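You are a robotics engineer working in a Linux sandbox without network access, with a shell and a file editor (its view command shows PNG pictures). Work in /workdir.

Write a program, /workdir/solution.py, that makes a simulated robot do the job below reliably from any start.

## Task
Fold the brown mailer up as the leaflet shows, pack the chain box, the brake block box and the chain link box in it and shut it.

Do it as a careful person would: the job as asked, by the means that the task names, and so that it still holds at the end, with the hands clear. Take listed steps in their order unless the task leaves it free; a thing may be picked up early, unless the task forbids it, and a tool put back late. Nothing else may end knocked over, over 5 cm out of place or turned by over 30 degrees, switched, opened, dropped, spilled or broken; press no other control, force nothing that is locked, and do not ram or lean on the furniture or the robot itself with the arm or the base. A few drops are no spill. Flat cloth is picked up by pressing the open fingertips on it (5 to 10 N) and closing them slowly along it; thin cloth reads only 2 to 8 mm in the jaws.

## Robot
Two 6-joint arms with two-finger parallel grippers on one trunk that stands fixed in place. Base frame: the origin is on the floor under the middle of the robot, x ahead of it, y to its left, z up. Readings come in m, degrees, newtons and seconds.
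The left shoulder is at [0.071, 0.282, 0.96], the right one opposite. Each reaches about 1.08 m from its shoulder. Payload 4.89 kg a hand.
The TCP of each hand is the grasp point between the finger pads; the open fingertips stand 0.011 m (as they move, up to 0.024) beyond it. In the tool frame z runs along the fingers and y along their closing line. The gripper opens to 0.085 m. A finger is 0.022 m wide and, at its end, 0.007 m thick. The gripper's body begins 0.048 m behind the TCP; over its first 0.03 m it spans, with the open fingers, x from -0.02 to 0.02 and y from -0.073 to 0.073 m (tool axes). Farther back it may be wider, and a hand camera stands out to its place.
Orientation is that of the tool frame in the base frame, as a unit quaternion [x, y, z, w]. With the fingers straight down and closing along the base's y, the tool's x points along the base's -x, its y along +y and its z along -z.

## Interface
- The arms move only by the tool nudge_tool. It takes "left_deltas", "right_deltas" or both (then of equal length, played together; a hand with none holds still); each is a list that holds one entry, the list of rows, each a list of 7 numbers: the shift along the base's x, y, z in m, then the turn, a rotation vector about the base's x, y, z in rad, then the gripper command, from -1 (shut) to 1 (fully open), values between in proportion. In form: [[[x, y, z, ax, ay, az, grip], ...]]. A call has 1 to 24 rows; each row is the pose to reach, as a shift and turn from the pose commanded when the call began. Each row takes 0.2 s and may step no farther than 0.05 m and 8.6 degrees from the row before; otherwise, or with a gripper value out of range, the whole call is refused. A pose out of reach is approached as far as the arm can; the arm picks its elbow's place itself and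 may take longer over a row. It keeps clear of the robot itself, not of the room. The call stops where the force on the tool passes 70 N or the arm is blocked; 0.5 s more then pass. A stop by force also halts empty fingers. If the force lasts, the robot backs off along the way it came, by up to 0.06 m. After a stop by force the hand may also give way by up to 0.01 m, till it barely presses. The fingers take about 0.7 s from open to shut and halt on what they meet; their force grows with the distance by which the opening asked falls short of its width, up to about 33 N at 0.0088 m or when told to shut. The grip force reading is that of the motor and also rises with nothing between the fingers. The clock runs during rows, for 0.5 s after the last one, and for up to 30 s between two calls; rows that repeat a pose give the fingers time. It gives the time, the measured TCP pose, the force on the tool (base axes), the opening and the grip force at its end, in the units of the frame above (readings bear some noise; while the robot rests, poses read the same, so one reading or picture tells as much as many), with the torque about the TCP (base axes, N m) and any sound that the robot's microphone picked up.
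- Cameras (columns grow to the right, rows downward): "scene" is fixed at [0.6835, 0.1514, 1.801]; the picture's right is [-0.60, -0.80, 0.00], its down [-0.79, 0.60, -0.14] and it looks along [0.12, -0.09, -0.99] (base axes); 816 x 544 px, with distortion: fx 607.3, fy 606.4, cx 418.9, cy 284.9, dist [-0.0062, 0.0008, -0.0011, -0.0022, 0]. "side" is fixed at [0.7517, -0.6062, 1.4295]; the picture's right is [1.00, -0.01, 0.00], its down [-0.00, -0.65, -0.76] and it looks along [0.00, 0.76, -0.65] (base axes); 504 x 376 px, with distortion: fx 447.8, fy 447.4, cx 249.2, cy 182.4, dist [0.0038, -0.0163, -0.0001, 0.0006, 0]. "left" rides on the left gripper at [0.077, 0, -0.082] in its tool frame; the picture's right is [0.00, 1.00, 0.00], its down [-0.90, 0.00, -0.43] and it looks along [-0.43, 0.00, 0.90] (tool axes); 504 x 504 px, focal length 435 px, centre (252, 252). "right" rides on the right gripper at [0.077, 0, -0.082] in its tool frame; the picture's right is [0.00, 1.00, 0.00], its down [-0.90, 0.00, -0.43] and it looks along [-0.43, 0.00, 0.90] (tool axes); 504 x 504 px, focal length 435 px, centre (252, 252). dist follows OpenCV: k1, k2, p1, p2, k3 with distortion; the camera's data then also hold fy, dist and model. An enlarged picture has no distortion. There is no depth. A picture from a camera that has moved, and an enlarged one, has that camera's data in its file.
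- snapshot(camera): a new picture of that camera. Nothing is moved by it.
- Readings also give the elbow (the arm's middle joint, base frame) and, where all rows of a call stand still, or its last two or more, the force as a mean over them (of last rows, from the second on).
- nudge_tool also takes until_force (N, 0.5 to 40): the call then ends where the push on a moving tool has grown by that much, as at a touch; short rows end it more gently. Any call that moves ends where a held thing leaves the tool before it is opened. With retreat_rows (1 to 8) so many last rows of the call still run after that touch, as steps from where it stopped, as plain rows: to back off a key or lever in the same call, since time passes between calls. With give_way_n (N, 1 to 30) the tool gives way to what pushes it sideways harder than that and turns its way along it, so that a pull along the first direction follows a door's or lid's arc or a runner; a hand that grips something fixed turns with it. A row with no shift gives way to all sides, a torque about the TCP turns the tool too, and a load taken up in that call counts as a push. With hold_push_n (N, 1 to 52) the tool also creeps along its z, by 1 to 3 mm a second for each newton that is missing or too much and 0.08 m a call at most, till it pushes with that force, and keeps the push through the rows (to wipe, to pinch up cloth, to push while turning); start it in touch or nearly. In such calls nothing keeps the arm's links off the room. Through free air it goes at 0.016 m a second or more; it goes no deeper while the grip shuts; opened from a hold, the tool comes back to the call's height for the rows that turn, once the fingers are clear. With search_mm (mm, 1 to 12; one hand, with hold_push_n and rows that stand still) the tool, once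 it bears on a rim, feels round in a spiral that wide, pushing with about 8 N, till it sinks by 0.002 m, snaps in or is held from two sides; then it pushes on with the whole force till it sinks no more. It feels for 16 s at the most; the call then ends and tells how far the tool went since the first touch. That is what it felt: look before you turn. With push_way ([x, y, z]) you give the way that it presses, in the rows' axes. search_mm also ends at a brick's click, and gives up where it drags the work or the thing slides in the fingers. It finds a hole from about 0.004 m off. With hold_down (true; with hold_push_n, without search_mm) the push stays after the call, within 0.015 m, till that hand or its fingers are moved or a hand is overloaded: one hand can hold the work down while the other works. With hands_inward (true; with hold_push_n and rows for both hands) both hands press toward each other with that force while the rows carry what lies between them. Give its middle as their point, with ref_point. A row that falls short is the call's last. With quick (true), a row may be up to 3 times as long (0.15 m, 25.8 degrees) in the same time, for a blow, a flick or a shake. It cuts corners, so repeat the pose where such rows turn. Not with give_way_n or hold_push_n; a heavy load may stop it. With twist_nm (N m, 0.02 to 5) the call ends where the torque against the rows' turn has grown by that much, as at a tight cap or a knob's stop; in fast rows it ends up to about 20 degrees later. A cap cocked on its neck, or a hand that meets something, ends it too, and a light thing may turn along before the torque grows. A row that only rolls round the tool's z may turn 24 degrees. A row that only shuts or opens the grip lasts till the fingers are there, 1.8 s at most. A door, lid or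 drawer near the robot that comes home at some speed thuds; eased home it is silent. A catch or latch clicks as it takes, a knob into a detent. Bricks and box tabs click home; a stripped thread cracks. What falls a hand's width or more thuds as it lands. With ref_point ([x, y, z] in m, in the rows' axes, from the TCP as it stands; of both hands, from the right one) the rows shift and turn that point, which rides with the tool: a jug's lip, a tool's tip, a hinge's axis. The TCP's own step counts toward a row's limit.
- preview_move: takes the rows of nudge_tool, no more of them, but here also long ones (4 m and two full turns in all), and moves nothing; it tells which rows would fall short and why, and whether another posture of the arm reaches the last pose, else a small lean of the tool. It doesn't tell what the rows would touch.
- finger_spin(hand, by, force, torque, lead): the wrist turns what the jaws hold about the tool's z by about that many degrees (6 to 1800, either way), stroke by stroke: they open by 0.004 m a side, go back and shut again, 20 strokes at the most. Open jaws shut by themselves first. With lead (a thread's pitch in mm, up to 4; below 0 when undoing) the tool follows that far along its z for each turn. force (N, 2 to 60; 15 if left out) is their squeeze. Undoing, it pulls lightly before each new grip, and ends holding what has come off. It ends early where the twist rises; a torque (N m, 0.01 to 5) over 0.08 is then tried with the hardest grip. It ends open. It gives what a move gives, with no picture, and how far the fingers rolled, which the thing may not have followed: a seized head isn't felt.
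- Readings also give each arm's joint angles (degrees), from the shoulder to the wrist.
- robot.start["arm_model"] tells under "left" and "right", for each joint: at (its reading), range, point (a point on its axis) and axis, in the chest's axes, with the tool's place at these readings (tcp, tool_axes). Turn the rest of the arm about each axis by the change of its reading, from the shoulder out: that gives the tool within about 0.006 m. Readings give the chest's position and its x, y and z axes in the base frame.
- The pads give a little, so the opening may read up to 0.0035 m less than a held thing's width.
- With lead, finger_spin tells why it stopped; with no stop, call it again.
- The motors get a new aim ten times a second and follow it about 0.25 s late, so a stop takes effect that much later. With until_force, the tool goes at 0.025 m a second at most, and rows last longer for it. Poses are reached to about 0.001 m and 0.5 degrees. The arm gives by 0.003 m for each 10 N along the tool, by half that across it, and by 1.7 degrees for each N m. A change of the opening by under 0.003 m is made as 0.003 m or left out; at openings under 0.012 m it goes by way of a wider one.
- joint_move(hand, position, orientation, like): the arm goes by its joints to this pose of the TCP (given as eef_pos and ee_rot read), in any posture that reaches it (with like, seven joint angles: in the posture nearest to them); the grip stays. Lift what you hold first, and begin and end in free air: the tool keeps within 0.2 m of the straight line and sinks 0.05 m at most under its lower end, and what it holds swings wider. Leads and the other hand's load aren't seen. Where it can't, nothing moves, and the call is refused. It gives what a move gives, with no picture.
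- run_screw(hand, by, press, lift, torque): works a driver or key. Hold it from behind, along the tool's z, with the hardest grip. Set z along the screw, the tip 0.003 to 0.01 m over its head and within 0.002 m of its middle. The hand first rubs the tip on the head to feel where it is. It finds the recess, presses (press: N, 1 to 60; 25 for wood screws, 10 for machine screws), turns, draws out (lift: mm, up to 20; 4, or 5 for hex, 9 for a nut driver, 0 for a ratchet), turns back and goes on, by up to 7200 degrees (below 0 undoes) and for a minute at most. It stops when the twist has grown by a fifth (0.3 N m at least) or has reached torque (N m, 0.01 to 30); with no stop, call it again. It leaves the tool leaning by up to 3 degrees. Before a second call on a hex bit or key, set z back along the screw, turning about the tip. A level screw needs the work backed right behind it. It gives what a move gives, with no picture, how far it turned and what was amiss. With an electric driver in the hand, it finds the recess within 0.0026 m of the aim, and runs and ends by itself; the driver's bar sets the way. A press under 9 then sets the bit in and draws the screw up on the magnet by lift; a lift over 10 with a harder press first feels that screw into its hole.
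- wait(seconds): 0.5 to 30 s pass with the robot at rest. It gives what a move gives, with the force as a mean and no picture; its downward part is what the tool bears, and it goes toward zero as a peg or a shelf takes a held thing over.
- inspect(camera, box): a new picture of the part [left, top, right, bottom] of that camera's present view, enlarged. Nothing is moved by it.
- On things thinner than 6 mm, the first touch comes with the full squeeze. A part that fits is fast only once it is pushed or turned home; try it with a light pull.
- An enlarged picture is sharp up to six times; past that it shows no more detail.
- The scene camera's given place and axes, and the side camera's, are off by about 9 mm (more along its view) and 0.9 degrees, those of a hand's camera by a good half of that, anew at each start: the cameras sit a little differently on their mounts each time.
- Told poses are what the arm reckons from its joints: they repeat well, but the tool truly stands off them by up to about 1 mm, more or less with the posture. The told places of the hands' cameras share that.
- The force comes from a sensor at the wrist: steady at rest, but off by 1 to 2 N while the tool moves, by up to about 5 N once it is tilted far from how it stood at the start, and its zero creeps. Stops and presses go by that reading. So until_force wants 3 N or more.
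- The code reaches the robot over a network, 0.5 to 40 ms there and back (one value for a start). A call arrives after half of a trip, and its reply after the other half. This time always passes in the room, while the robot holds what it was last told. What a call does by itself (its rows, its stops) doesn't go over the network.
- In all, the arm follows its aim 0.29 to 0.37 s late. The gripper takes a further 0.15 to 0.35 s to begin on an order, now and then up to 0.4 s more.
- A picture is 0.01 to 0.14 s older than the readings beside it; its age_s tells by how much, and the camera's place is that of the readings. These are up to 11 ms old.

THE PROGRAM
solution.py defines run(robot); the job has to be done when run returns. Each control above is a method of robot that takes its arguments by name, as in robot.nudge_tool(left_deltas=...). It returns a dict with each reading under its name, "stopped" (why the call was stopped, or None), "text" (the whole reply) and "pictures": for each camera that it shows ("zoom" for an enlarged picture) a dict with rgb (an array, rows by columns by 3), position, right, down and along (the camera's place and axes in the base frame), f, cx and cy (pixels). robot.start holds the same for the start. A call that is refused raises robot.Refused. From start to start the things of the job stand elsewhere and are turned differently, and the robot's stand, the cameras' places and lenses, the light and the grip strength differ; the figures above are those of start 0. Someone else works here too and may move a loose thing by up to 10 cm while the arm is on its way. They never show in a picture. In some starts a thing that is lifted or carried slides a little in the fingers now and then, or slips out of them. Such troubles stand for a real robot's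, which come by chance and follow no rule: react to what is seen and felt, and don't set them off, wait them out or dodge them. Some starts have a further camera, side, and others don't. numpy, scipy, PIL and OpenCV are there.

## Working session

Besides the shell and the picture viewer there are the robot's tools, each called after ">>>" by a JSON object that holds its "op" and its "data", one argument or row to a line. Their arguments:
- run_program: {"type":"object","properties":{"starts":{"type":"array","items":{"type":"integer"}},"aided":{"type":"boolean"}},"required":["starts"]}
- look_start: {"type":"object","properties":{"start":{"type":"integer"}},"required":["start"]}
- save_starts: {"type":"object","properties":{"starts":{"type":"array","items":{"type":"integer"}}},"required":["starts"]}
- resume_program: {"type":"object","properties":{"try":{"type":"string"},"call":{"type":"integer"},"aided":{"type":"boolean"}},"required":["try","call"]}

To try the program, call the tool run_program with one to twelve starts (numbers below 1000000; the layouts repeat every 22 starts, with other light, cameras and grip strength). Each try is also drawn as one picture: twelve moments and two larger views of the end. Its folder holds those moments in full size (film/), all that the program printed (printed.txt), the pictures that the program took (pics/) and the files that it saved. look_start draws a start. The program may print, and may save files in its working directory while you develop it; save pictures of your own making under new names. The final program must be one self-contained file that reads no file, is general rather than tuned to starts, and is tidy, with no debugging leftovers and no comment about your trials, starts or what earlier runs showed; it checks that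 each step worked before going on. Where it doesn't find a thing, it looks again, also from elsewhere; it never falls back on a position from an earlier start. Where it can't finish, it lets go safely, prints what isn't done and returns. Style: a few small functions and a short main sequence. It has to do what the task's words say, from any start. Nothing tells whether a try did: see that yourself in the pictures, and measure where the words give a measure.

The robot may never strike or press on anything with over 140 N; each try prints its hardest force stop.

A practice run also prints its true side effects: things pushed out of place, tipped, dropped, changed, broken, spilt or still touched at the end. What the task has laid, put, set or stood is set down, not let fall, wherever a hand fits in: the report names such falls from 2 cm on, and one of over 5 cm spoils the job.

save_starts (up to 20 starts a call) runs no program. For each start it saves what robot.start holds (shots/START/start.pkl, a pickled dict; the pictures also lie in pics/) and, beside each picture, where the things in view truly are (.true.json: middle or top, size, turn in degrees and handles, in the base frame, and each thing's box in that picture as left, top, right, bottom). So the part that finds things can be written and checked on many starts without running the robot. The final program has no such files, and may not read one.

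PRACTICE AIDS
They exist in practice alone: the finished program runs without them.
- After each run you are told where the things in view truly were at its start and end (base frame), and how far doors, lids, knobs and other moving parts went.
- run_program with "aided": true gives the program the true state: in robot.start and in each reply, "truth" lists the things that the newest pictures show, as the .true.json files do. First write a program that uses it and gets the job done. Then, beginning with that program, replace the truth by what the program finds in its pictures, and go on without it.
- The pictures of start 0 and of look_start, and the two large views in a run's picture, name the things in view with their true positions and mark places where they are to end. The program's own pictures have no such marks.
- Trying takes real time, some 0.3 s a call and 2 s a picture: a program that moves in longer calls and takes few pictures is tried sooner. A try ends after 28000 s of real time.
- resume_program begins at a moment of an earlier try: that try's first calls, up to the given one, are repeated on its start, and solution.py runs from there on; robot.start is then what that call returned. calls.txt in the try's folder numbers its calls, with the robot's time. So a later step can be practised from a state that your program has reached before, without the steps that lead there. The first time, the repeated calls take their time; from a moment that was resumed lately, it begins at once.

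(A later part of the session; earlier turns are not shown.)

```bash
cd /workdir && cat src/f_pack.py src/g_main.py; cat tmp/peek.py; cat mk.sh
```

```text
# ------------------------------------------------------------------ packing

OVER_CARTONS, OVER_WALLS = 48, 98  # heights of the fingertips while they carry


def slide_box(rig, hand, distance):
    """Slide the box to the left by the wall that the hand clamps."""
    rig.go(hand, at(rig.tip(hand)))
    rig.shift(hand, rig.frame.inv().apply(EY * distance), speed=60)
    rig.pose = rig.pose + EY * distance
    rig.press(hand, 15, hold_down=True)


def out_of_reach(rig):
    """By how much the box stands too far left for the right hand to reach into it."""
    x, y = rig.pose[:2] - ARM_AXIS['right']
    return max(0, y - np.sqrt(880 ** 2 - x ** 2))


def search_carton(rig, name):
    """Rough pose of a carton: from overhead, else by the hand's camera from two sides, at last round where it was."""
    last_place = place(rig.pose, rig.tip('right'))[:2], 180
    for lean, (middle, radius), least in ((None, RIGHT_REACH, .8), ((10, 25), RIGHT_REACH, .8),
                                          ((35, 0), RIGHT_REACH, .72), ((10, 10), last_place, .3)):
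        if lean:
            rot = rig.frame.inv() * leaning('right', *lean)
            rig.go('right', viewpoint(unplace(rig.pose, vec(*middle, TABLE)), rot, 350 + radius / 2), at())
        else:
            park(rig, ['right'])
        pose, score = find_carton(rig.snapshot('right' if lean else 'scene'), name, BOARD, middle, radius, 3)
        if score > least:
            return pose
    raise Lost(f'the {name} is not in sight')


def spot_carton(rig, name, levels):
    """Pose, match and level of a carton that lies under the right hand."""
    view, below = rig.snapshot('right'), place(rig.pose, rig.tip('right'))
    return max(((*find_carton(view, name, level, below, 60, 1.5), level) for level in levels),
               key=lambda found: found[1])


def footprint(rig, name, pose):
    """Points round a carton, in the mailer's frame."""
    length, width, _ = CARTONS[name][0]
    return unplace(rig.pose, place(pose, rim(rectangle(-length / 2, length / 2, -width / 2, width / 2), 0, 5)[0]))


def in_mailer(rig, name, pose):
    return within(PANELS['floor'][3], footprint(rig, name, pose), 5).all()


def over_carton(rig, pose, height, gap=None):
    """The waypoint at this height on the way down to a carton."""
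    rot = rig.frame.inv() * outreach('right', pose) * turn(EZ, (pose[2] + 70) % 180 - 70) * DOWN
    fingers = rot.apply(EZ)
    return at(unplace(rig.pose, place(pose, EZ * 18)) + fingers * (height - 18) / fingers[2], rot, gap)


def shove_carton(rig, name, pose, axis, distance, height=BOARD + 6):
    """Push a carton lengthwise (axis 0) or crosswise (1) toward the middle of the reach; gives its new pose."""
    way = turn(EZ, pose[2] + 90 * axis).apply(EX)
    way *= np.copysign(1, way[:2] @ (RIGHT_REACH[0] - pose[:2]))
    behind = pose - way * (CARTONS[name][0][axis] / 2 + 10)
    start, end = behind - way * 12, behind + way * distance
    rig.go('right', over_carton(rig, pose, height + 45), over_carton(rig, start, height + 45, 0), *jaws(0))
    rig.go('right', over_carton(rig, start, height), until_force=4, speed=22)
    rig.go('right', over_carton(rig, end, max(height, rig.tip('right')[2] + 1)), speed=40)
    rig.go('right', over_carton(rig, end - way * 8, height + 45))
    return pose + way * distance


def close_in(rig, name, pose):
    """Bring the open fingers just over a carton, looking on the way; gives its pose and level."""
    levels = 0, BOARD, 18, BOARD + 18
    rig.go('right', over_carton(rig, pose, BOARD + 100, CARTONS[name][0][1] + 20), at())
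    pose, score, level = spot_carton(rig, name, levels)
    need(score > .3, f'the {name} is not under the hand', Lost)
    if score < .8 or not rig.go('right', over_carton(rig, pose, level + 34), at(), until_force=5, speed=24):
        shove_carton(rig, name, pose, 1, 50, 36)  # topples one that stands on edge
        raise Lost(f'the {name} does not lie flat')
    pose, score, level = spot_carton(rig, name, levels)
    need(score > .8, f'the {name} has moved', Lost)
    rig.go('right', over_carton(rig, pose, level + 30))
    return pose, level


def pick_carton(rig, name, pose, clearance):
    """Feel for what the carton lies on, grip it this far above that and lift it; gives where it lay."""
    def slant():
        return abs(rig.rot['right'].apply(EY)[2])

    if footprint(rig, name, pose)[:, 1].mean() > -175 and out_of_reach(rig) < 40:
        slide_box(rig, 'left', 90)
    pose, level = close_in(rig, name, pose)
    if slant() > sin(9.5):
        too_far = np.linalg.norm(pose[:2] - ARM_AXIS['right']) - 910
        pose, level = close_in(rig, name, shove_carton(rig, name, pose, 1, too_far))
    rig.go('right', over_carton(rig, pose, level if level > BOARD else -3), until_force=4, speed=18)
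    tip, raised = rig.tip('right'), slant() * rig.gap['right'] / 2
    if tip[2] - raised > max(level, BOARD) + 5:
        shove_carton(rig, name, pose, 0, 85)
        raise Lost(f'the fingers had no room round the {name}')
    height = min(tip[2] - raised, level) + clearance - .4 * raised
    rig.go('right', at((*tip[:2], max(tip[2] + 1.5, height))), *jaws(CARTONS[name][0][1] - 4, 4))
    rig.loaded = True
    rig.go('right', over_carton(rig, pose, OVER_CARTONS), speed=100)
    return pose


def carry_route(rig, yaw):
    """Waypoints from where a carton was lifted, low and round the lid's right wing, to over the mailer."""
    (x, y, z), rot, _ = rig.aimed('right')
    return [at((x, min(y, -245), z), rot), at((10, -245, z), turn(EZ, yaw) * DOWN),
            at((-4, -185, OVER_WALLS)), at((-4, -10, OVER_WALLS))]


def set_down(rig, spot):
    """Lower the carton till it is borne and let it go; False if something stops it well above the spot."""
    above = rig.aimed('right')[0]
    rig.go('right', spot, until_force=8, speed=22)
    if rig.tip('right')[2] < min(spot[0][2] + 30, 55):
        rig.loaded = False
        rig.go('right', at(rig.tip('right')), *jaws(rig.opening('right') + 6, 4))
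    rig.go('right', at(above), at(), speed=100)
    return not rig.loaded


def lay_in_mailer(rig, name, origin, level, yaw):
    """Carry the held carton into the mailer; if there is no room for it, put it back."""
    if out_of_reach(rig) > 40:
        rig.shift('right', EY * min(0, -320 - rig.tip('right')[1]))
        slide_box(rig, 'left', -out_of_reach(rig))
    route = carry_route(rig, yaw)
    rig.go('right', *route)
    if not set_down(rig, at((0, -10, level))):
        rig.go('right', *route[::-1], over_carton(rig, origin, OVER_CARTONS))
        need(set_down(rig, over_carton(rig, origin, 0)), f'the {name} cannot be set down')
    pose, score, _ = spot_carton(rig, name, [level])
    need(score > .7 and in_mailer(rig, name, pose), f'the {name} is not seen in the mailer', Lost)


def leave_mailer(rig):
    """Raise the right hand and take it out from under the lid."""
    x, y, z = rig.aimed('right')[0]
    rig.go('right', at((.9 * x, y, max(z, 118))), at((.9 * x - 20, min(y, -170), max(z, 125))))


def pack(rig, name, level, yaw, clearance):
    """Lay a carton in the mailer at this level, finding it anew whenever it was moved or has slipped."""
    for _ in range(8):
        try:
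            pose = search_carton(rig, name)
            if not in_mailer(rig, name, pose):
                lay_in_mailer(rig, name, pick_carton(rig, name, pose, clearance), level, yaw)
            return
        except Lost as trouble:
            print(f'Looking again: {trouble}.')
        finally:
            leave_mailer(rig)
    raise Failed(f'the {name} is not packed')


# -------------------------------------------------------------- the sequence

def raise_ends(rig):
    fold(rig, 'left', 'back wall', 55, raise_back_wall)
    pin(rig, 'right', 25, -20, leaning('right', 35, 5))
    fold(rig, 'left', 'front wall', 80, raise_front_wall)


def fold_ears(rig):
    """Each hand folds the ears on its side and creases its inner wall, while the other holds the floor down."""
    for hand in HANDS:
        fold(rig, hand, f'{hand} front ear', 90, fold_ear, -1)
        fold(rig, hand, f'{hand} back ear', 90, fold_ear, 1)
        fold(rig, hand, f'{hand} inner wall', 89, crease_inner_wall)
        rig.shift(OTHER[hand], EZ * 100)
        if hand == 'left':
            rig.move({'left': [at((-30, 150, 130), leaning('left', 20), 0)], 'right': [at((0, -190, 120))]})
            rig.go('left', at((0, 10, 110)))
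            pin(rig, 'left', 0, 8, leaning('left', 20))
        look(rig, 'right')


def lock_sides(rig):
    hold_back_wall(rig)
    fold(rig, 'right', 'lid', -15, lean_lid_back)
    right_front_wall(rig)
    raise_outer_wall(rig, 'right')
    roll_side(rig, 'right')
    rig.press('right', 30, hold_down=True)
    prop_front_wall(rig)
    lock_side(rig, 'right')
    grip_wall(rig, 'right')
    rig.go('left', at((-95, 60, 55)))
    look(rig, 'left')
    raise_outer_wall(rig, 'left')
    roll_side(rig, 'left')
    lock_side(rig, 'left')
    seat_side(rig, 'right')
    grip_wall(rig, 'right')
    unclamp(rig, 'left')


def change_hands(rig, holder):
    clamp(rig, holder)
    unclamp(rig, OTHER[holder])
    look(rig, OTHER[holder])


def pack_cartons(rig):
    slide_box(rig, 'right', -out_of_reach(rig))
    look(rig, 'left')
    change_hands(rig, 'left')
    pack(rig, 'chain box', CARD, 90, 9.5)
    pack(rig, 'brake block box', CARD + 18, 0, 2)
    pack(rig, 'chain link box', CARD + 36, 0, 2)
    look(rig, 'right')


def shut_mailer(rig):
    fold(rig, 'right', 'right wing', 94, crease_wing)
    change_hands(rig, 'right')
    fold(rig, 'left', 'tuck flap', 61, crease_tuck_flap)
    fold(rig, 'left', 'left wing', 94, crease_wing)
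    unclamp(rig, 'right')
    look(rig, 'right')
    fold(rig, 'left', 'lid', 90, shut_lid, slack=6)


def let_go(rig):
    """Set down what is carried, open the fingers and take both hands clear."""
    def release(hand):
        rig.sync(hand)
        if rig.loaded:
            set_down(rig, at(rig.tip(hand) * (1, 1, 0)))
        rig.go(hand, at(rig.tip(hand)), *jaws(min(85, rig.opening(hand) + 15)))

    def back_out(hand):
        rig.shift(hand, -rig.aimed(hand)[1].apply(EZ * 70), speed=80)

    def rise(hand):
        x, y, z = rig.tip(hand)
        rig.go(hand, at((min(x, 0), y, max(z, 240))), speed=100)

    for hand in reversed(HANDS):
        for move in (release, back_out, rise) if rig.tip(hand)[2] < 280 else ():
            with contextlib.suppress(Failed, rig.robot.Refused):
                move(hand)
        with contextlib.suppress(Failed, rig.robot.Refused):
            park(rig, [hand])


STAGES = {'finding the mailer': survey,
          'raising its front and back walls': raise_ends,
          'folding its ears in': fold_ears,
          'locking its side walls': lock_sides,
          'packing the three boxes': pack_cartons,
          'shutting the lid': shut_mailer}


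def run(robot):
    rig, left_to_do = Rig(robot), list(STAGES)
    try:
        while left_to_do:
            STAGES[left_to_do[0]](rig)
            left_to_do.pop(0)
        print('The mailer is folded, packed and shut.')
    except Exception as trouble:
        print(f"Stopped: {trouble}. Not done: {', '.join(left_to_do)}.")
    let_go(rig)
"""Fold the flat mailer, pack the three cartons in it and shut it.

Lengths are in mm and angles in degrees. The steps work in the mailer's frame:
its origin is on the table under the middle of the mailer's floor, X runs
toward the lid, Y to the left and Z up.
"""
import contextlib
import itertools
import re

import cv2
import numpy as np
from scipy.optimize import least_squares
from scipy.spatial import cKDTree
from scipy.spatial.transform import Rotation as Rot

TABLE = 740.0
HANDS = ('left', 'right')
SIDE = {'left': 1, 'right': -1}
OTHER = {'left': 'right', 'right': 'left'}
EX, EY, EZ = np.eye(3)


class Failed(Exception):
    """A step did not work."""


class Lost(Failed):
    """A carton is not in sight, or no longer in the fingers."""


def need(condition, complaint, trouble=Failed):
    if not condition:
        raise trouble(complaint)


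# ---------------------------------------------------------------- geometry

def vec(*values):
    return np.array(values, float)


def unit(v):
    return np.asarray(v, float) / np.linalg.norm(v, axis=-1, keepdims=True)


def sin(angle):
    return np.sin(np.radians(angle))


def cos(angle):
    return np.cos(np.radians(angle))


def turn(axis, angle):
    return Rot.from_rotvec(unit(axis) * np.radians(angle))


def place(pose, points):
    """Base coordinates of points given in a frame (x, y, yaw) on the table."""
    x, y, yaw = pose
    return np.asarray(points) @ turn(EZ, yaw).as_matrix().T + (x, y, TABLE)


def unplace(pose, points):
    x, y, yaw = pose
    return (points - vec(x, y, TABLE)) @ turn(EZ, yaw).as_matrix()


def rectangle(x0, x1, y0, y1):
    return np.array([(x0, y0), (x1, y0), (x1, y1), (x0, y1)], float)


def rim(outline, z, step):
    """Points round a convex outline at height z, and their outward normals."""
    points, normals = [], []
    for a, b in zip(outline, np.roll(outline, -1, 0)):
        normal = unit((b[1] - a[1], a[0] - b[0], 0))
        normal *= np.sign(normal[:2] @ (a - outline.mean(0)))
        count = round(np.linalg.norm(b - a) / step)
        points += [(*(a + (b - a) * (i + .5) / count), z) for i in range(count)]
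        normals += [normal] * count
    return np.array(points), np.array(normals)


def within(outline, points, margin=0.0):
    """Which points lie in a convex outline that is grown by the margin."""
    normals = unit((np.roll(outline, -1, 0) - outline)[:, ::-1] * (1, -1))
    normals *= np.sign(normals[0] @ (outline[0] - outline.mean(0)))
    return (points[..., :2] @ normals.T < (outline * normals).sum(1) + margin).all(-1)


# -------------------------------------------------------- the mailer's shape

def die_cut():
    """The flat blank's panels as name: (parent, way outward, crease's place, outline)."""
    half_tuck = [(238, 77), (282.5, 77), (291, 75.3), (298, 70.6), (302.8, 63.4), (304.5, 55)]
    ear = np.array([(57.5, 90), (126, 90), (124, 117), (110, 141), (62, 141), (58, 137)])
    wing = np.array([(131, 82), (134.5, 100), (142, 113), (156, 128), (178, 145), (209, 145), (231.5, 82)])
    inner = np.array([(-53.5, 173.1), (53.5, 173.1), (50.5, 242), (-50.5, 242)])
    panels = {
        'floor': (None, EX, 0, rectangle(-56.5, 56.5, -93.3, 93.3)),
        'front wall': ('floor', -EX, 56.5, rectangle(-127.5, -56.5, -90, 90)),
        'back wall': ('floor', EX, 56.5, rectangle(56.5, 129.6, -90, 90)),
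        'lid': ('back wall', EX, 129.6, rectangle(129.6, 238, -82, 82)),
        'tuck flap': ('lid', EX, 238, np.array(half_tuck + [(x, -y) for x, y in half_tuck[::-1]]))}
    for side, s in SIDE.items():
        panels.update({
            f'{side} front ear': ('front wall', s * EY, 90, ear * (-1, s)),
            f'{side} back ear': ('back wall', s * EY, 90, ear * (1, s)),
            f'{side} wing': ('lid', s * EY, 82, wing * (1, s)),
< truncated lines 384-1278 >
...y=lambda found: found[1])


def footprint(rig, name, pose):
    """Points round a carton, in the mailer's frame."""
    length, width, _ = CARTONS[name][0]
    return unplace(rig.pose, place(pose, rim(rectangle(-length / 2, length / 2, -width / 2, width / 2), 0, 5)[0]))


def in_mailer(rig, name, pose):
    return within(PANELS['floor'][3], footprint(rig, name, pose), 5).all()


def over_carton(rig, pose, height, gap=None):
    """The waypoint at this height on the way down to a carton."""
    rot = rig.frame.inv() * outreach('right', pose) * turn(EZ, (pose[2] + 70) % 180 - 70) * DOWN
    fingers = rot.apply(EZ)
    return at(unplace(rig.pose, place(pose, EZ * 18)) + fingers * (height - 18) / fingers[2], rot, gap)


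def shove_carton(rig, name, pose, axis, distance, height=BOARD + 6):
    """Push a carton lengthwise (axis 0) or crosswise (1) toward the middle of the reach; gives its new pose."""
    way = turn(EZ, pose[2] + 90 * axis).apply(EX)
    way *= np.copysign(1, way[:2] @ (RIGHT_REACH[0] - pose[:2]))
    behind = pose - way * (CARTONS[name][0][axis] / 2 + 10)
    start, end = behind - way * 12, behind + way * distance
    rig.go('right', over_carton(rig, pose, height + 45), over_carton(rig, start, height + 45, 0), *jaws(0))
    rig.go('right', over_carton(rig, start, height), until_force=4, speed=22)
    rig.go('right', over_carton(rig, end, max(height, rig.tip('right')[2] + 1)), speed=40)
    rig.go('right', over_carton(rig, end - way * 8, height + 45))
    return pose + way * distance


def close_in(rig, name, pose):
    """Bring the open fingers just over a carton, looking on the way; gives its pose and level."""
    levels = 0, BOARD, 18, BOARD + 18
    rig.go('right', over_carton(rig, pose, BOARD + 100, CARTONS[name][0][1] + 20), at())
    pose, score, level = spot_carton(rig, name, levels)
    need(score > .3, f'the {name} is not under the hand', Lost)
    if score < .8 or not rig.go('right', over_carton(rig, pose, level + 34), at(), until_force=5, speed=24):
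        shove_carton(rig, name, pose, 1, 50, 36)  # topples one that stands on edge
        raise Lost(f'the {name} does not lie flat')
    pose, score, level = spot_carton(rig, name, levels)
    need(score > .8, f'the {name} has moved', Lost)
    rig.go('right', over_carton(rig, pose, level + 30))
    return pose, level


def pick_carton(rig, name, pose, clearance):
    """Feel for what the carton lies on, grip it this far above that and lift it; gives where it lay."""
    def slant():
        return abs(rig.rot['right'].apply(EY)[2])

    if footprint(rig, name, pose)[:, 1].mean() > -175 and out_of_reach(rig) < 40:
        slide_box(rig, 'left', 90)
    pose, level = close_in(rig, name, pose)
    if slant() > sin(9.5):
        too_far = np.linalg.norm(pose[:2] - ARM_AXIS['right']) - 910
        pose, level = close_in(rig, name, shove_carton(rig, name, pose, 1, too_far))
    rig.go('right', over_carton(rig, pose, level if level > BOARD else -3), until_force=4, speed=18)
    tip, raised = rig.tip('right'), slant() * rig.gap['right'] / 2
    if tip[2] - raised > max(level, BOARD) + 5:
        shove_carton(rig, name, pose, 0, 85)
        raise Lost(f'the fingers had no room round the {name}')
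    height = min(tip[2] - raised, level) + clearance - .4 * raised
    rig.go('right', at((*tip[:2], max(tip[2] + 1.5, height))), *jaws(CARTONS[name][0][1] - 4, 4))
    rig.loaded = True
    rig.go('right', over_carton(rig, pose, OVER_CARTONS), speed=100)
    return pose


def carry_route(rig, yaw):
    """Waypoints from where a carton was lifted, low and round the lid's right wing, to over the mailer."""
    (x, y, z), rot, _ = rig.aimed('right')
    return [at((x, min(y, -245), z), rot), at((10, -245, z), turn(EZ, yaw) * DOWN),
            at((-4, -185, OVER_WALLS)), at((-4, -10, OVER_WALLS))]


def set_down(rig, spot):
    """Lower the carton till it is borne and let it go; False if something stops it well above the spot."""
    above = rig.aimed('right')[0]
    rig.go('right', spot, until_force=8, speed=22)
    if rig.tip('right')[2] < min(spot[0][2] + 30, 55):
        rig.loaded = False
        rig.go('right', at(rig.tip('right')), *jaws(rig.opening('right') + 6, 4))
    rig.go('right', at(above), at(), speed=100)
    return not rig.loaded


def lay_in_mailer(rig, name, origin, level, yaw):
    """Carry the held carton into the mailer; if there is no room for it, put it back."""
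    if out_of_reach(rig) > 40:
        rig.shift('right', EY * min(0, -320 - rig.tip('right')[1]))
        slide_box(rig, 'left', -out_of_reach(rig))
    route = carry_route(rig, yaw)
    rig.go('right', *route)
    if not set_down(rig, at((0, -10, level))):
        rig.go('right', *route[::-1], over_carton(rig, origin, OVER_CARTONS))
        need(set_down(rig, over_carton(rig, origin, 0)), f'the {name} cannot be set down')
    pose, score, _ = spot_carton(rig, name, [level])
    need(score > .7 and in_mailer(rig, name, pose), f'the {name} is not seen in the mailer', Lost)


def leave_mailer(rig):
    """Raise the right hand and take it out from under the lid."""
    x, y, z = rig.aimed('right')[0]
    rig.go('right', at((.9 * x, y, max(z, 118))), at((.9 * x - 20, min(y, -170), max(z, 125))))


def pack(rig, name, level, yaw, clearance):
    """Lay a carton in the mailer at this level, finding it anew whenever it was moved or has slipped."""
    for _ in range(8):
        try:
            pose = search_carton(rig, name)
            if not in_mailer(rig, name, pose):
                lay_in_mailer(rig, name, pick_carton(rig, name, pose, clearance), level, yaw)
            return
        except Lost as trouble:
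            print(f'Looking again: {trouble}.')
        finally:
            leave_mailer(rig)
    raise Failed(f'the {name} is not packed')


# -------------------------------------------------------------- the sequence

def raise_ends(rig):
    fold(rig, 'left', 'back wall', 55, raise_back_wall)
    pin(rig, 'right', 25, -20, leaning('right', 35, 5))
    fold(rig, 'left', 'front wall', 80, raise_front_wall)


def fold_ears(rig):
    """Each hand folds the ears on its side and creases its inner wall, while the other holds the floor down."""
    for hand in HANDS:
        fold(rig, hand, f'{hand} front ear', 90, fold_ear, -1)
        fold(rig, hand, f'{hand} back ear', 90, fold_ear, 1)
        fold(rig, hand, f'{hand} inner wall', 89, crease_inner_wall)
        rig.shift(OTHER[hand], EZ * 100)
        if hand == 'left':
            rig.move({'left': [at((-30, 150, 130), leaning('left', 20), 0)], 'right': [at((0, -190, 120))]})
            rig.go('left', at((0, 10, 110)))
            pin(rig, 'left', 0, 8, leaning('left', 20))
        look(rig, 'right')


def lock_sides(rig):
    hold_back_wall(rig)
    fold(rig, 'right', 'lid', -15, lean_lid_back)
    right_front_wall(rig)
    raise_outer_wall(rig, 'right')
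    roll_side(rig, 'right')
    rig.press('right', 30, hold_down=True)
    prop_front_wall(rig)
    lock_side(rig, 'right')
    grip_wall(rig, 'right')
    rig.go('left', at((-95, 60, 55)))
    look(rig, 'left')
    raise_outer_wall(rig, 'left')
    roll_side(rig, 'left')
    lock_side(rig, 'left')
    seat_side(rig, 'right')
    grip_wall(rig, 'right')
    unclamp(rig, 'left')


def change_hands(rig, holder):
    clamp(rig, holder)
    unclamp(rig, OTHER[holder])
    look(rig, OTHER[holder])


def pack_cartons(rig):
    slide_box(rig, 'right', -out_of_reach(rig))
    look(rig, 'left')
    change_hands(rig, 'left')
    pack(rig, 'chain box', CARD, 90, 9.5)
    pack(rig, 'brake block box', CARD + 18, 0, 2)
    pack(rig, 'chain link box', CARD + 36, 0, 2)
    look(rig, 'right')


def shut_mailer(rig):
    fold(rig, 'right', 'right wing', 94, crease_wing)
    change_hands(rig, 'right')
    fold(rig, 'left', 'tuck flap', 61, crease_tuck_flap)
    fold(rig, 'left', 'left wing', 94, crease_wing)
    unclamp(rig, 'right')
    look(rig, 'right')
    fold(rig, 'left', 'lid', 90, shut_lid)
    need(rig.folds['lid'] > 84, 'the lid does not stay shut')


def let_go(rig):
    """Set down what is carried, open the fingers and take both hands clear."""
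    def release(hand):
        rig.sync(hand)
        if rig.loaded:
            set_down(rig, at(rig.tip(hand) * (1, 1, 0)))
        rig.go(hand, at(rig.tip(hand)), *jaws(min(85, rig.opening(hand) + 15)))

    def back_out(hand):
        rig.shift(hand, -rig.aimed(hand)[1].apply(EZ * 70), speed=80)

    def rise(hand):
        x, y, z = rig.tip(hand)
        rig.go(hand, at((min(x, 0), y, max(z, 240))), speed=100)

    for hand in reversed(HANDS):
        for move in (release, back_out, rise) if rig.tip(hand)[2] < 280 else ():
            with contextlib.suppress(Failed, rig.robot.Refused):
                move(hand)
        with contextlib.suppress(Failed, rig.robot.Refused):
            park(rig, [hand])


STAGES = {'finding the mailer': survey,
          'raising its front and back walls': raise_ends,
          'folding its ears in': fold_ears,
          'locking its side walls': lock_sides,
          'packing the three boxes': pack_cartons,
          'shutting the lid': shut_mailer}


def run(robot):
    rig, left_to_do = Rig(robot), list(STAGES)
    try:
        while left_to_do:
            STAGES[left_to_do[0]](rig)
            left_to_do.pop(0)
        print('The mailer is folded, packed and shut.')
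    except Exception as trouble:
        print(f"Stopped: {trouble}. Not done: {', '.join(left_to_do)}.")
    let_go(rig)


# ---- dev only
import sys, pickle, time as _time
np.set_printoptions(precision=1, suppress=True, linewidth=200)
def say(*a):
    with open('log.txt', 'a') as f: print(*a, file=f)
def short(n): return ''.join(w[0] for w in n.replace('brown mailer ','').replace('lid wing','wing').split())
class Spy:
    def __init__(s, robot):
        s.r=robot; s.start=robot.start; s.Refused=robot.Refused; s.n=0; s.state={}; s.rig=None; s.truth={}; s.note(robot.start)
    def note(s,r):
        for t in r.get('truth',[]): s.truth[t['name']]=dict(t,call=s.n)
    def true_pose(s):
        m=s.truth.get('brown mailer')
        return m and vec(m['centre'][0]*1000,m['centre'][1]*1000,(m['yaw']+270)%360-180)
    def true_folds(s): return {k[13:].replace('lid wing','wing'):t['now'] for k,t in s.truth.items() if 'now' in t}
    def __getattr__(s, name):
        def call(**kw):
            r=getattr(s.r,name)(**kw); s.n+=1; s.note(r); g=s.rig
            f=sys._getframe(1)
            while 'self' in f.f_locals or f.f_code.co_name.startswith('<'): f=f.f_back
            o=f"{s.n} {f.f_code.co_name}:{f.f_lineno-f.f_code.co_firstlineno}"+('' if name=='nudge_tool' else ' '+name[:4]+' '+kw.get('camera',''))
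            j=lambda v:','.join(str(round(x)) for x in v)
            if g and 'left_eef_pos' in r:
                old=g.reply; g.reply=r
                for h in HANDS:
                    if h+'_deltas' in kw or np.linalg.norm(g.force(h))>40:
                        o+=f" {h[0].upper()}({j(g.tip(h))})"+(f" F({j(g.force(h))})" if np.linalg.norm(g.force(h))>2.5 else '')+(f" o{g.opening(h):.1f}" if g.opening(h)>.5 else '')
                g.reply=old
            n={short(k):str(round(v)) for k,v in s.true_folds().items()}
            if g and s.truth.get('brown mailer'):
                p=s.true_pose(); n['M']=j(unplace(g.pose,vec(*p[:2],TABLE))[:2])+f",{p[2]-g.pose[2]:.0f}".replace('-0','0')+(f"t{s.truth['brown mailer']['tilt']}" if s.truth['brown mailer']['tilt'] else '')
            for k in CARTONS:
                t=s.truth.get(k)
                if g and t and t['call']==s.n and 'left_eef_pos' in r:
                    key=(tuple(t['centre']),t['tilt'])
                    if s.state.setdefault(k,key)!=key: o+=f" {short(k)}=({j(unplace(g.pose,vec(*t['centre'])*1000))})"+(f"t{t['tilt']}" if t['tilt'] else ''); s.state[k]=key
            o+=''.join(f' {k}={v}' for k,v in sorted(n.items()) if s.state.get(k,'0')!=v); s.state.update(n)
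            if name in ('nudge_tool','wait','joint_move'):
                extra=[l for l in r['text'].split('\n') if not l.startswith(('left_','right_','chest','time','stops so','truth')) and 'joints allow' not in l]
                if extra: o+=' >> '+' | '.join(extra)[:160]
            say(o)
            for c,p in r.get('pictures',{}).items(): p['call']=s.n
            return r
        return call
def dump(g,views,tag,**more):
    s=g.robot
    pickle.dump(dict(views=[(v.camera,{**v.data,'rgb':cv2.imencode('.png',v.data['rgb'])[1]},v.error.copy()) for v in views],pose=g.pose,folds=dict(g.folds),
        true_pose=s.true_pose(),true_folds=s.true_folds(),truth=s.truth,hands={h:g.aimed(h) for h in HANDS},**more),open(f'v_{s.n:03}_{tag}.pkl','wb'))
_Rig=Rig
class Rig(_Rig):
    def __init__(s,robot):
        spy=Spy(robot); super().__init__(spy); spy.rig=s
        global RIG; RIG=s
_clar=clarity
def clarity(views,pose,folds):
    c=_clar(views,pose,folds); s=RIG.robot; tf=s.true_folds(); dump(RIG,views,'look',fit=(pose,folds))
    if tf: say(f"  fit {c:.2f}",*[f"{short(k)}{folds[k]-tf[k]:+.0f}" for k in folds if k in tf and abs(folds[k]-tf[k])>3.5],*([pose-s.true_pose()] if abs(pose-s.true_pose()).max()>2 else []))
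    else: say(f"  fit {c:.2f}",pose,*[f"{short(k)}={folds[k]:.0f}" for k in folds if folds[k]!=RIG.folds[k]])
    return c
_fc=find_carton
def find_carton(view,name,level,*a):
    p,sc=_fc(view,name,level,*a); t=RIG.robot.truth.get(name); dump(RIG,[view],'carton',name=name); e=p.copy()
    if t: e-=vec(t['centre'][0]*1000,t['centre'][1]*1000,t['yaw']); e[2]=(e[2]+90)%180-90
    if sys._getframe(1).f_code.co_name!='<genexpr>': say(f"  {view.camera} {short(name)} {sc:.2f}",e)
    return p,sc
_cal=calibrate
def calibrate(views,rough):
    dump(RIG,views,'cal'); return _cal(views,rough)
def _err(name,p):
    t=RIG.robot.truth.get(name); e=p.copy()
    if t: e-=vec(t['centre'][0]*1000,t['centre'][1]*1000,t['yaw']); e[2]=(e[2]+90)%180-90
    return e
_sc=spot_carton
def spot_carton(rig,name,levels):
    p,sc,level=_sc(rig,name,levels); say(f"  {short(name)}@{level:.0f} {sc:.2f}",_err(name,p)); return p,sc,level
_se=search_carton
def search_carton(rig,name):
    p=_se(rig,name); say(f"  search {short(name)}",_err(name,p)); return p

def run(robot):
    robot.start['pictures']={c:robot.snapshot(camera=c)['pictures'][c] for c in ('scene','left','right')}
    rig=Rig(robot); s=rig.robot
    for c in ('scene','left','right'): rig.snapshot(c)
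    rig.pose=s.true_pose()
    print(rig.pose,{short(k):v for k,v in s.true_folds().items()})
    for k in CARTONS:
        t=s.truth.get(k)
        if t: print(k,unplace(rig.pose,vec(*t['centre'])*1000),t['yaw']-rig.pose[2],t['tilt'])
    for h in HANDS: print(h,rig.tip(h),rig.force(h),rig.opening(h))
#!/bin/sh
# mk.sh: final build; mk.sh dev: with logging; mk.sh exp: with logging and exp.py's run
cd /workdir; case "$1" in dev) cat src/[a-z]_*.py;; exp) cat src/[a-z]_*.py exp.py;; *) cat src/[a-y]_*.py;; esac > solution.py
```

```bash
cd /workdir && tail -14 runs/095_start148/calls.txt | cut -c1-200; ls runs/095_start148 runs/095_start148/pics | tail -50; tail -12 runs/095_start149/calls.txt | cut -c1-200; ls runs/095_start149/pics | tail -8; cat dv.py | head -70
```

```text
117 254.9 s snapshot
118 254.9 s inspect
119 260.8 s nudge_tool
120 264.2 s nudge_tool
121 266.2 s wait
122 269.1 s nudge_tool
123 271.7 s nudge_tool
124 271.7 s snapshot
125 271.7 s inspect
126 277.3 s nudge_tool
127 279.1 s nudge_tool
128 281.6 s nudge_tool
129 283.9 s nudge_tool
130 286.4 s nudge_tool
027_right.json
027_right.png
030_scene.json
030_scene.png
032_scene.json
032_scene.png
044_left.json
044_left.png
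045_zoom.json
045_zoom.png
065_left.json
065_left.png
066_zoom.json
066_zoom.png
078_left.json
078_left.png
079_zoom.json
079_zoom.png
087_left.json
087_left.png
088_zoom.json
088_zoom.png
096_left.json
096_left.png
097_zoom.json
097_zoom.png
110_left.json
110_left.png
111_zoom.json
111_zoom.png
120_right.json
120_right.png
121_zoom.json
121_zoom.png
128_right.json
128_right.png
129_zoom.json
129_zoom.png
136_right.json
136_right.png
137_zoom.json
137_zoom.png
144_right.json
144_right.png
145_zoom.json
145_zoom.png
152_right.json
152_right.png
153_zoom.json
153_zoom.png
204 433.6 s snapshot
205 433.6 s inspect
206 437.9 s nudge_tool
207 444.1 s nudge_tool
208 446.1 s nudge_tool
209 447.7 s nudge_tool
210 449.7 s nudge_tool
211 453.3 s nudge_tool
212 455.3 s nudge_tool
213 457.5 s nudge_tool
214 459.5 s nudge_tool
215 461.5 s nudge_tool
212_left.json
212_left.png
213_zoom.json
213_zoom.png
240_left.json
240_left.png
241_zoom.json
241_zoom.png
import glob,pickle,time,sys
exec(''.join(open(f).read() for f in sorted(glob.glob('/workdir/src/[a-y]_*.py'))))
np.set_printoptions(precision=1,suppress=True,linewidth=200)
def load(f):
    d=pickle.load(open(f,'rb')); E={}
    d['views']=[View(c,{**D,'rgb':cv2.imdecode(D['rgb'],1)},E.setdefault(c,e),d['hands'][c][2] if c in HANDS else None) for c,D,e in d['views']]; d['errors']=E
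    return d
def show(v,pts=(),k=1,gamma=.7):
    im=cv2.resize((255*(v.rgb/255)**gamma).astype(np.uint8)[...,::-1],None,fx=k,fy=k,interpolation=cv2.INTER_CUBIC)
    for P,c in zip(pts,((255,0,0),(0,0,255),(0,255,0))):
        for p in (v.project(P)+.5)*k-.5:
            if abs(p).max()<5000: cv2.circle(im,tuple(np.rint(p*16).astype(int)),12,c,-1,cv2.LINE_AA,4)
    return im
def sheet(ims,n=3,names=()):
    H=max(i.shape[0] for i in ims);W=max(i.shape[1] for i in ims)
    ims=[np.pad(i,((0,H-i.shape[0]),(0,W-i.shape[1]),(0,0))) for i in ims]
    for i,t in zip(ims,names): cv2.putText(i,str(t),(4,16),0,.5,(0,255,255),1)
    while len(ims)%n: ims.append(ims[0]*0)
    cv2.imwrite('/workdir/tmp/m.jpg',np.vstack([np.hstack(ims[i:i+n]) for i in range(0,len(ims),n)]))
def spare(hand,tip,rot,gap=0):
    s=SIDE[hand]; z=rot.apply(EZ); W=tip-z*(242.2+finger_length(gap))-vec(60,s*420,960)
    a=np.arctan2(W[1],W[0])+s*np.arcsin(127/np.hypot(*W[:2])); n=vec(-np.sin(a),np.cos(a),0)
    W4=W-100*unit(np.cross(z,n)); return 817-np.linalg.norm(W4-n*(W4@n))
def short(n): return ''.join(w[0] for w in n.split())
def overlay(v,pose,folds,k=1):
    return show(v,[place(pose,visible_edges(folded(folds),folds,unplace(pose,v.stand()[0]))[0])],k)
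import json
def pic(f,camera,E):
    D=json.load(open(f[:-4]+'.json')); D['rgb']=cv2.imread(f)[...,::-1]
    return View(camera,D,E.setdefault(camera,np.zeros(6)),0 if camera in HANDS else None)
```

```bash
cd /workdir && cat > tmp/s.py <<'E'
import sys,cv2,numpy as np
fs=sys.argv[3:]; n=int(sys.argv[1]); S=int(sys.argv[2])
ims=[]
for f in fs:
    i=cv2.imread(f); k=S/max(i.shape[:2]); i=cv2.resize(i,None,fx=k,fy=k,interpolation=cv2.INTER_AREA); i=(255*(i/255)**.8).astype(np.uint8)
    cv2.putText(i,f.split('/')[-1],(4,14),0,.45,(0,255,255),1); ims.append(i)
H=max(i.shape[0] for i in ims);W=max(i.shape[1] for i in ims)
ims=[np.pad(i,((0,H-i.shape[0]),(0,W-i.shape[1]),(0,0))) for i in ims]
while len(ims)%n: ims.append(ims[0]*0)
cv2.imwrite('/workdir/tmp/m.jpg',np.vstack([np.hstack(ims[i:i+n]) for i in range(0,len(ims),n)]))
E
P=runs/095_start148/pics; python3 tmp/s.py 4 380 $P/{065_left,096_left,120_right,128_right,136_right,137_zoom,144_right,153_zoom}.png
```

```text
(no output)
```

View /workdir/tmp/m.jpg

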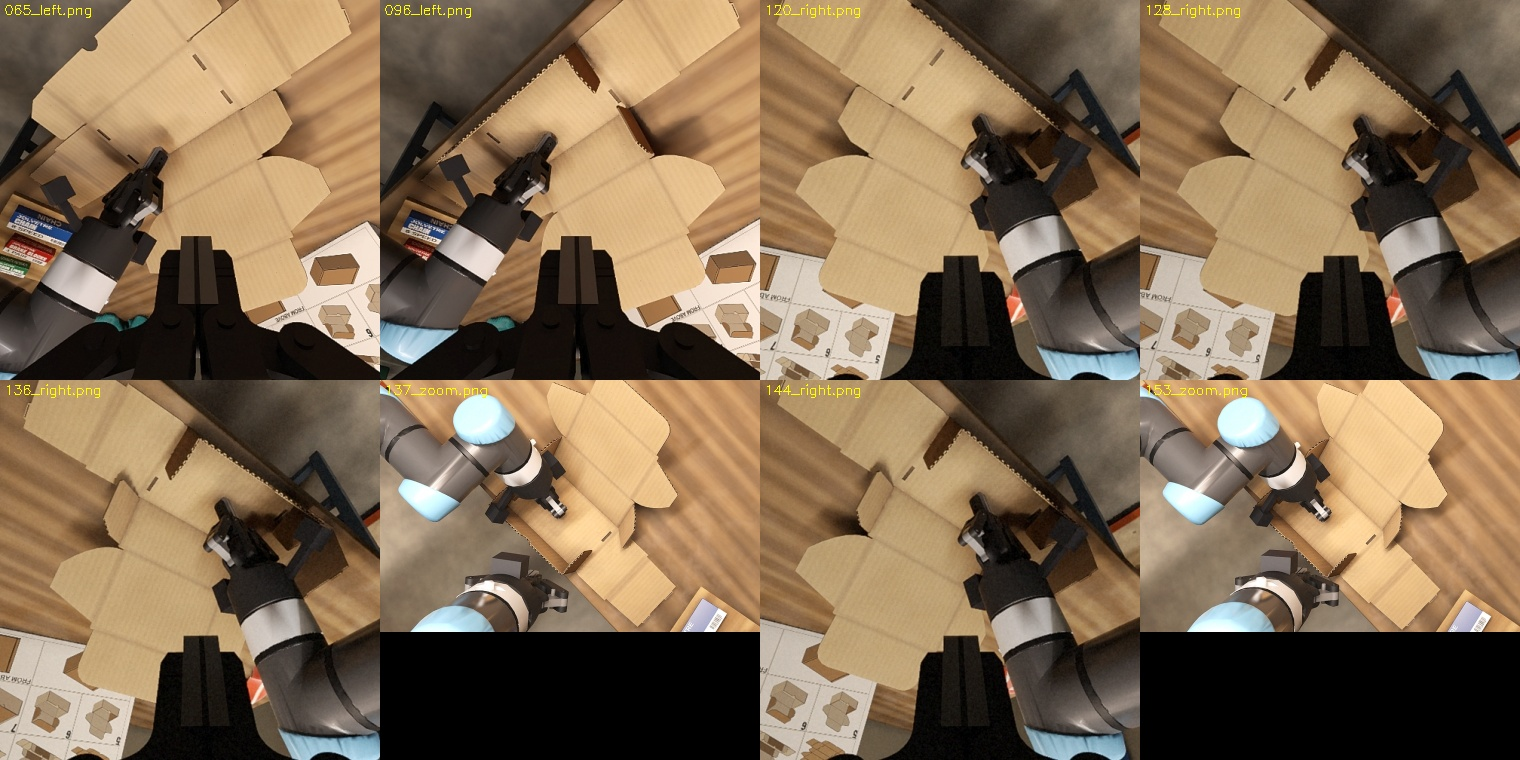

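```bash
cd /workdir && cp tmp/peek.py solution.py && grep -n inspect runs/095_start148/calls.txt; ./G 093_start124 36 128
```

```text
3:3 3.0 s inspect
37:37 56.5 s inspect
53:53 94.8 s inspect
63:63 123.5 s inspect
70:70 139.6 s inspect
77:77 157.8 s inspect
88:88 189.6 s inspect
97:97 205.3 s inspect
104:104 221.4 s inspect
111:111 238.3 s inspect
118:118 254.9 s inspect
125:125 271.7 s inspect
36 raise_back_wall:8 L(250,115,27) R(-123,-30,13) M=-1,1,0
37 raise_back_wall:10 R(-123,-30,-5) F(0,0,4) M=-3,1,0t11 bw=-1 fw=-4
38 raise_back_wall:11 L(250,60,27) M=-4,-1,-1t11 bw=-2
39 raise_back_wall:12 L(252,60,18) R(-124,-31,16) M=-4,-2,-1t7 bw=0 fw=-1
40 raise_back_wall:14 R(-59,-10,61) F(3,1,5)
41 pin:2 R(-30,0,15) F(3,1,7) M=-4,-2,-1t5 bw=3 fw=1 l=2
42 pin:3 R(-30,0,10) F(1,-3,31) M=-3,-2,-1 bw=9 l=5 lw=3
43 pin:5 R(-30,0,10) F(3,-1,30)
44 raise_back_wall:16 L(-65,60,146) F(8,-1,7) bw=130 l=6 lw=5 tf=1
45 raise_back_wall:17 L(194,59,133) F(2,2,4) bw=55 l=1 lw=4
46 raise_back_wall:18 L(193,219,132)
47 raise_back_wall:19 L(1,231,200)
48 raise_back_wall:20 R(17,-22,48) M=-4,-3,-1
  fit 0.40
52 pin:2 R(26,-20,13) M=0,0,0
53 pin:3 R(26,-20,6) F(-6,-4,30) M=0,1,0
54 pin:5 R(26,-20,6) F(-1,1,30)
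55 raise_front_wall:6 L(-134,46,-18)
56 raise_front_wall:7 L(-27,45,40) F(-6,0,5) fw=138 lfe=-5 rfe=-5
57 raise_front_wall:8 wait  lfe=-7 rfe=-7
58 raise_front_wall:9 L(-115,46,79) fw=82 lfe=-1 rfe=-1
  fit 0.42
62 fold_ear:7 L(-95,127,18) M=-1,0,1
63 fold_ear:8 L(-37,47,18) fw=75 lfe=163
64 fold_ear:10 wait 
65 fold_ear:11 L(1,201,130) fw=74 lfe=90
  fit 0.41
69 fold_ear:7 L(96,127,18)
70 fold_ear:8 L(41,46,18) bw=51 lbe=164
71 fold_ear:10 wait 
72 fold_ear:11 L(0,201,131) lbe=90
  fit 0.44
76 crease_inner_wall:4 L(0,259,5)
77 crease_inner_wall:5 L(1,258,0) F(1,1,2) >> touch5
78 crease_inner_wall:6 L(0,257,0)
79 crease_inner_wall:7 L(0,255,1) F(1,4,1)
80 crease_inner_wall:16 L(0,201,71) F(-2,4,8) liw=69 lwt=8
81 crease_inner_wall:17 L(0,136,23) liw=149 lwt=10
82 crease_inner_wall:18 wait  liw=150 lwt=9
83 crease_inner_wall:19 L(-1,233,134) liw=89
  fit 0.49
87 fold_ears:6 R(22,-20,88) M=-2,0,1
88 fold_ears:8 L(-31,150,130) R(1,-190,120) lwt=1
89 fold_ears:9 L(-1,9,110)
90 pin:2 L(-1,7,13)
91 pin:3 L(-1,7,3) F(-9,-1,30)
92 pin:5 L(-1,8,3) F(-2,-2,29)
93 look:5 R(-90,-114,324) F(2,0,2)
  fit 0.25
96 fold_ear:7 R(-94,-126,18) F(-2,-2,0) M=0,1,1
97 fold_ear:8 R(-36,-46,19) F(-2,-4,-2) fw=75 rfe=162
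98 fold_ear:10 wait 
99 fold_ear:11 R(1,-200,131) rfe=89
100 look:5 R(-90,-114,324) F(3,1,2)
  fit 0.28
103 fold_ear:7 R(96,-126,19) F(-1,-3,0) M=0,1,0 rbe=3
104 fold_ear:8 R(42,-46,19) F(-1,-2,2) rbe=163
105 fold_ear:10 wait 
106 fold_ear:11 R(1,-201,130) M=0,2,0 rbe=90
107 look:5 R(-90,-115,324) F(2,1,2)
  fit 0.32
110 crease_inner_wall:4 R(1,-258,6) M=0,1,1
111 crease_inner_wall:5 R(1,-258,1) >> touch5
112 crease_inner_wall:6 R(0,-255,1)
113 crease_inner_wall:7 R(0,-254,1) F(2,-5,0)
114 crease_inner_wall:16 R(0,-199,72) F(-1,-3,6) riw=68 rwt=8
115 crease_inner_wall:17 R(0,-135,22) riw=150 rwt=10
116 crease_inner_wall:18 wait  rwt=9
117 crease_inner_wall:19 R(0,-233,134) l=0 riw=89
118 look:5 R(-91,-113,323) F(2,0,2)
  fit 0.35
121 fold_ears:6 L(-2,7,91) M=-1,0,1
122 look:5 R(-91,-113,323) F(2,1,2)
  fit 0.38
125 hold_back_wall:7 L(43,90,24) o12.0 M=0,1,0 bw=50
126 pinches:2 L(43,90,24) o2.8 M=0,0,0
127 hold_back_wall:10 L(32,89,10) F(-1,0,3) o2.8 M=2,-1,1 bw=92 lbe=89
128 hold_back_wall:11 L(32,90,10) F(-6,1,25) o2.8
```

>>> {"op": "resume_program", "data": {
  "try": "095_start148",
  "call": 53,
  "aided": true
}}

```text
start 148: the program ran to its end; ended at 95 s after 6 calls; force stops 0; side effects: none; picture: runs/096_start148/film.png
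truly, at the start (base frame, m): brown mailer middle [0.792, 0.215, 0.741], turned -79.0 degrees; chain box middle [0.753, -0.108, 0.758], turned 14.0 degrees; brown mailer inside top [0.796, 0.216, 0.743], turned -79.0 degrees; brake block box middle [0.776, -0.193, 0.758], turned 9.0 degrees; chain link box middle [0.784, -0.278, 0.757], turned 16.0 degrees; brown mailer left front ear middle [0.68, 0.311, 0.741], turned to -0.0 degrees (shut 90.0, open 0.0); brown mailer left wall top middle [0.76, 0.382, 0.741], turned to 0.0 degrees (shut 90.0, open 0.0); brown mailer left inner wall middle [0.753, 0.42, 0.741], turned to 0.0 degrees (shut 90.0, open 0.0); brown mailer left outer wall middle [0.768, 0.343, 0.741], turned to -0.0 degrees (shut 90.0, open 0.0); brown mailer front wall middle [0.7, 0.198, 0.741], turned to 0.0 degrees (shut 90.0, open 0.0); brown mailer left back ear middle [0.86, 0.345, 0.741], turned to 0.0 degrees (shut 90.0, open 0.0); order board middle [0.771, -0.194, 0.744], turned 12.0 degrees; brown mailer back wall middle [0.883, 0.232, 0.741], turned to -0.0 degrees (shut 90.0, open 0.0); brown mailer right front ear middle [0.723, 0.085, 0.741], turned to -0.0 degrees (shut 90.0, open 0.0); brown mailer left lid wing middle [0.952, 0.356, 0.741], turned to 0.0 degrees (shut 90.0, open 0.0)
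truly, at the end (base frame, m): brown mailer middle [0.723, 0.214, 0.741], turned -91.0 degrees; chain box middle [0.753, -0.108, 0.758], turned 14.0 degrees; brown mailer inside top [0.727, 0.214, 0.743], turned -91.0 degrees; brake block box middle [0.776, -0.193, 0.758], turned 9.0 degrees; chain link box middle [0.784, -0.278, 0.757], turned 16.0 degrees; brown mailer back wall middle [0.801, 0.212, 0.771], turned to 53.5 degrees (shut 90.0, open 0.0); brown mailer right back ear middle [0.798, 0.097, 0.77], turned to 0.0 degrees (shut 90.0, open 0.0); brown mailer right outer wall middle [0.72, 0.084, 0.742], turned to 0.1 degrees (shut 90.0, open 0.0); brown mailer lid middle [0.855, 0.211, 0.845], turned to 0.8 degrees (shut 90.0, open 0.0); brown mailer front wall middle [0.63, 0.216, 0.742], turned to 1.2 degrees (shut 90.0, open 0.0); brown mailer right lid wing middle [0.852, 0.102, 0.844], turned to 0.0 degrees (shut 90.0, open 0.0); brown mailer right front ear middle [0.629, 0.101, 0.742], turned to 0.0 degrees (shut 90.0, open 0.0); brown mailer right wall top middle [0.72, 0.044, 0.742], turned to 0.0 degrees (shut 90.0, open 0.0); brown mailer left back ear middle [0.802, 0.328, 0.77], turned to -0.0 degrees (shut 90.0, open 0.0); brown mailer left outer wall middle [0.725, 0.344, 0.742], turned to 0.1 degrees (shut 90.0, open 0.0); brown mailer left lid wing middle [0.854, 0.32, 0.846], turned to 5.5 degrees (shut 90.0, open 0.0)
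truly, parts that move: brown mailer left front ear turns from 90 (shut) to 0 (open) degrees: -0 at the start, -0 to -0 on the way, 0 at the end; brown mailer left wall top turns from 90 (shut) to 0 (open) degrees: 0 at the start, 0 to 0 on the way, 0 at the end; brown mailer left inner wall turns from 90 (shut) to 0 (open) degrees: 0 at the start, 0 to 0 on the way, 0 at the end; brown mailer left outer wall turns from 90 (shut) to 0 (open) degrees: -0 at the start, -0 to 0.2 on the way, 0.1 at the end; brown mailer front wall turns from 90 (shut) to 0 (open) degrees: 0 at the start, -4.5 to 1.2 on the way, 1.2 at the end; brown mailer left back ear turns from 90 (shut) to 0 (open) degrees: 0 at the start, 0 to 0 on the way, -0 at the end; brown mailer back wall turns from 90 (shut) to 0 (open) degrees: -0 at the start, -1.3 to 130.1 on the way, 53.5 at the end; brown mailer right front ear turns from 90 (shut) to 0 (open) degrees: -0 at the start, -0 to -0 on the way, 0 at the end
[723. 214.  -1.] {'bw': 53.5, 'rbe': 0.0, 'row': 0.1, 'l': 0.8, 'fw': 1.2, 'rw': 0.0, 'rfe': 0.0, 'rwt': 0.0, 'lbe': -0.0, 'low': 0.1, 'lw': 5.5}
chain box [  35.6 -321.4   18. ] 15.0 0
brake block box [  60.1 -406.    18. ] 10.0 0
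chain link box [  69.6 -490.9   17. ] 17.0 0
left [-88.1 118.7 321.9] [-0.   1.1 -0.6] 0.0
right [ 21.7 -16.   43.8] [ 1.6 -1.1  2.3] 0.0
```

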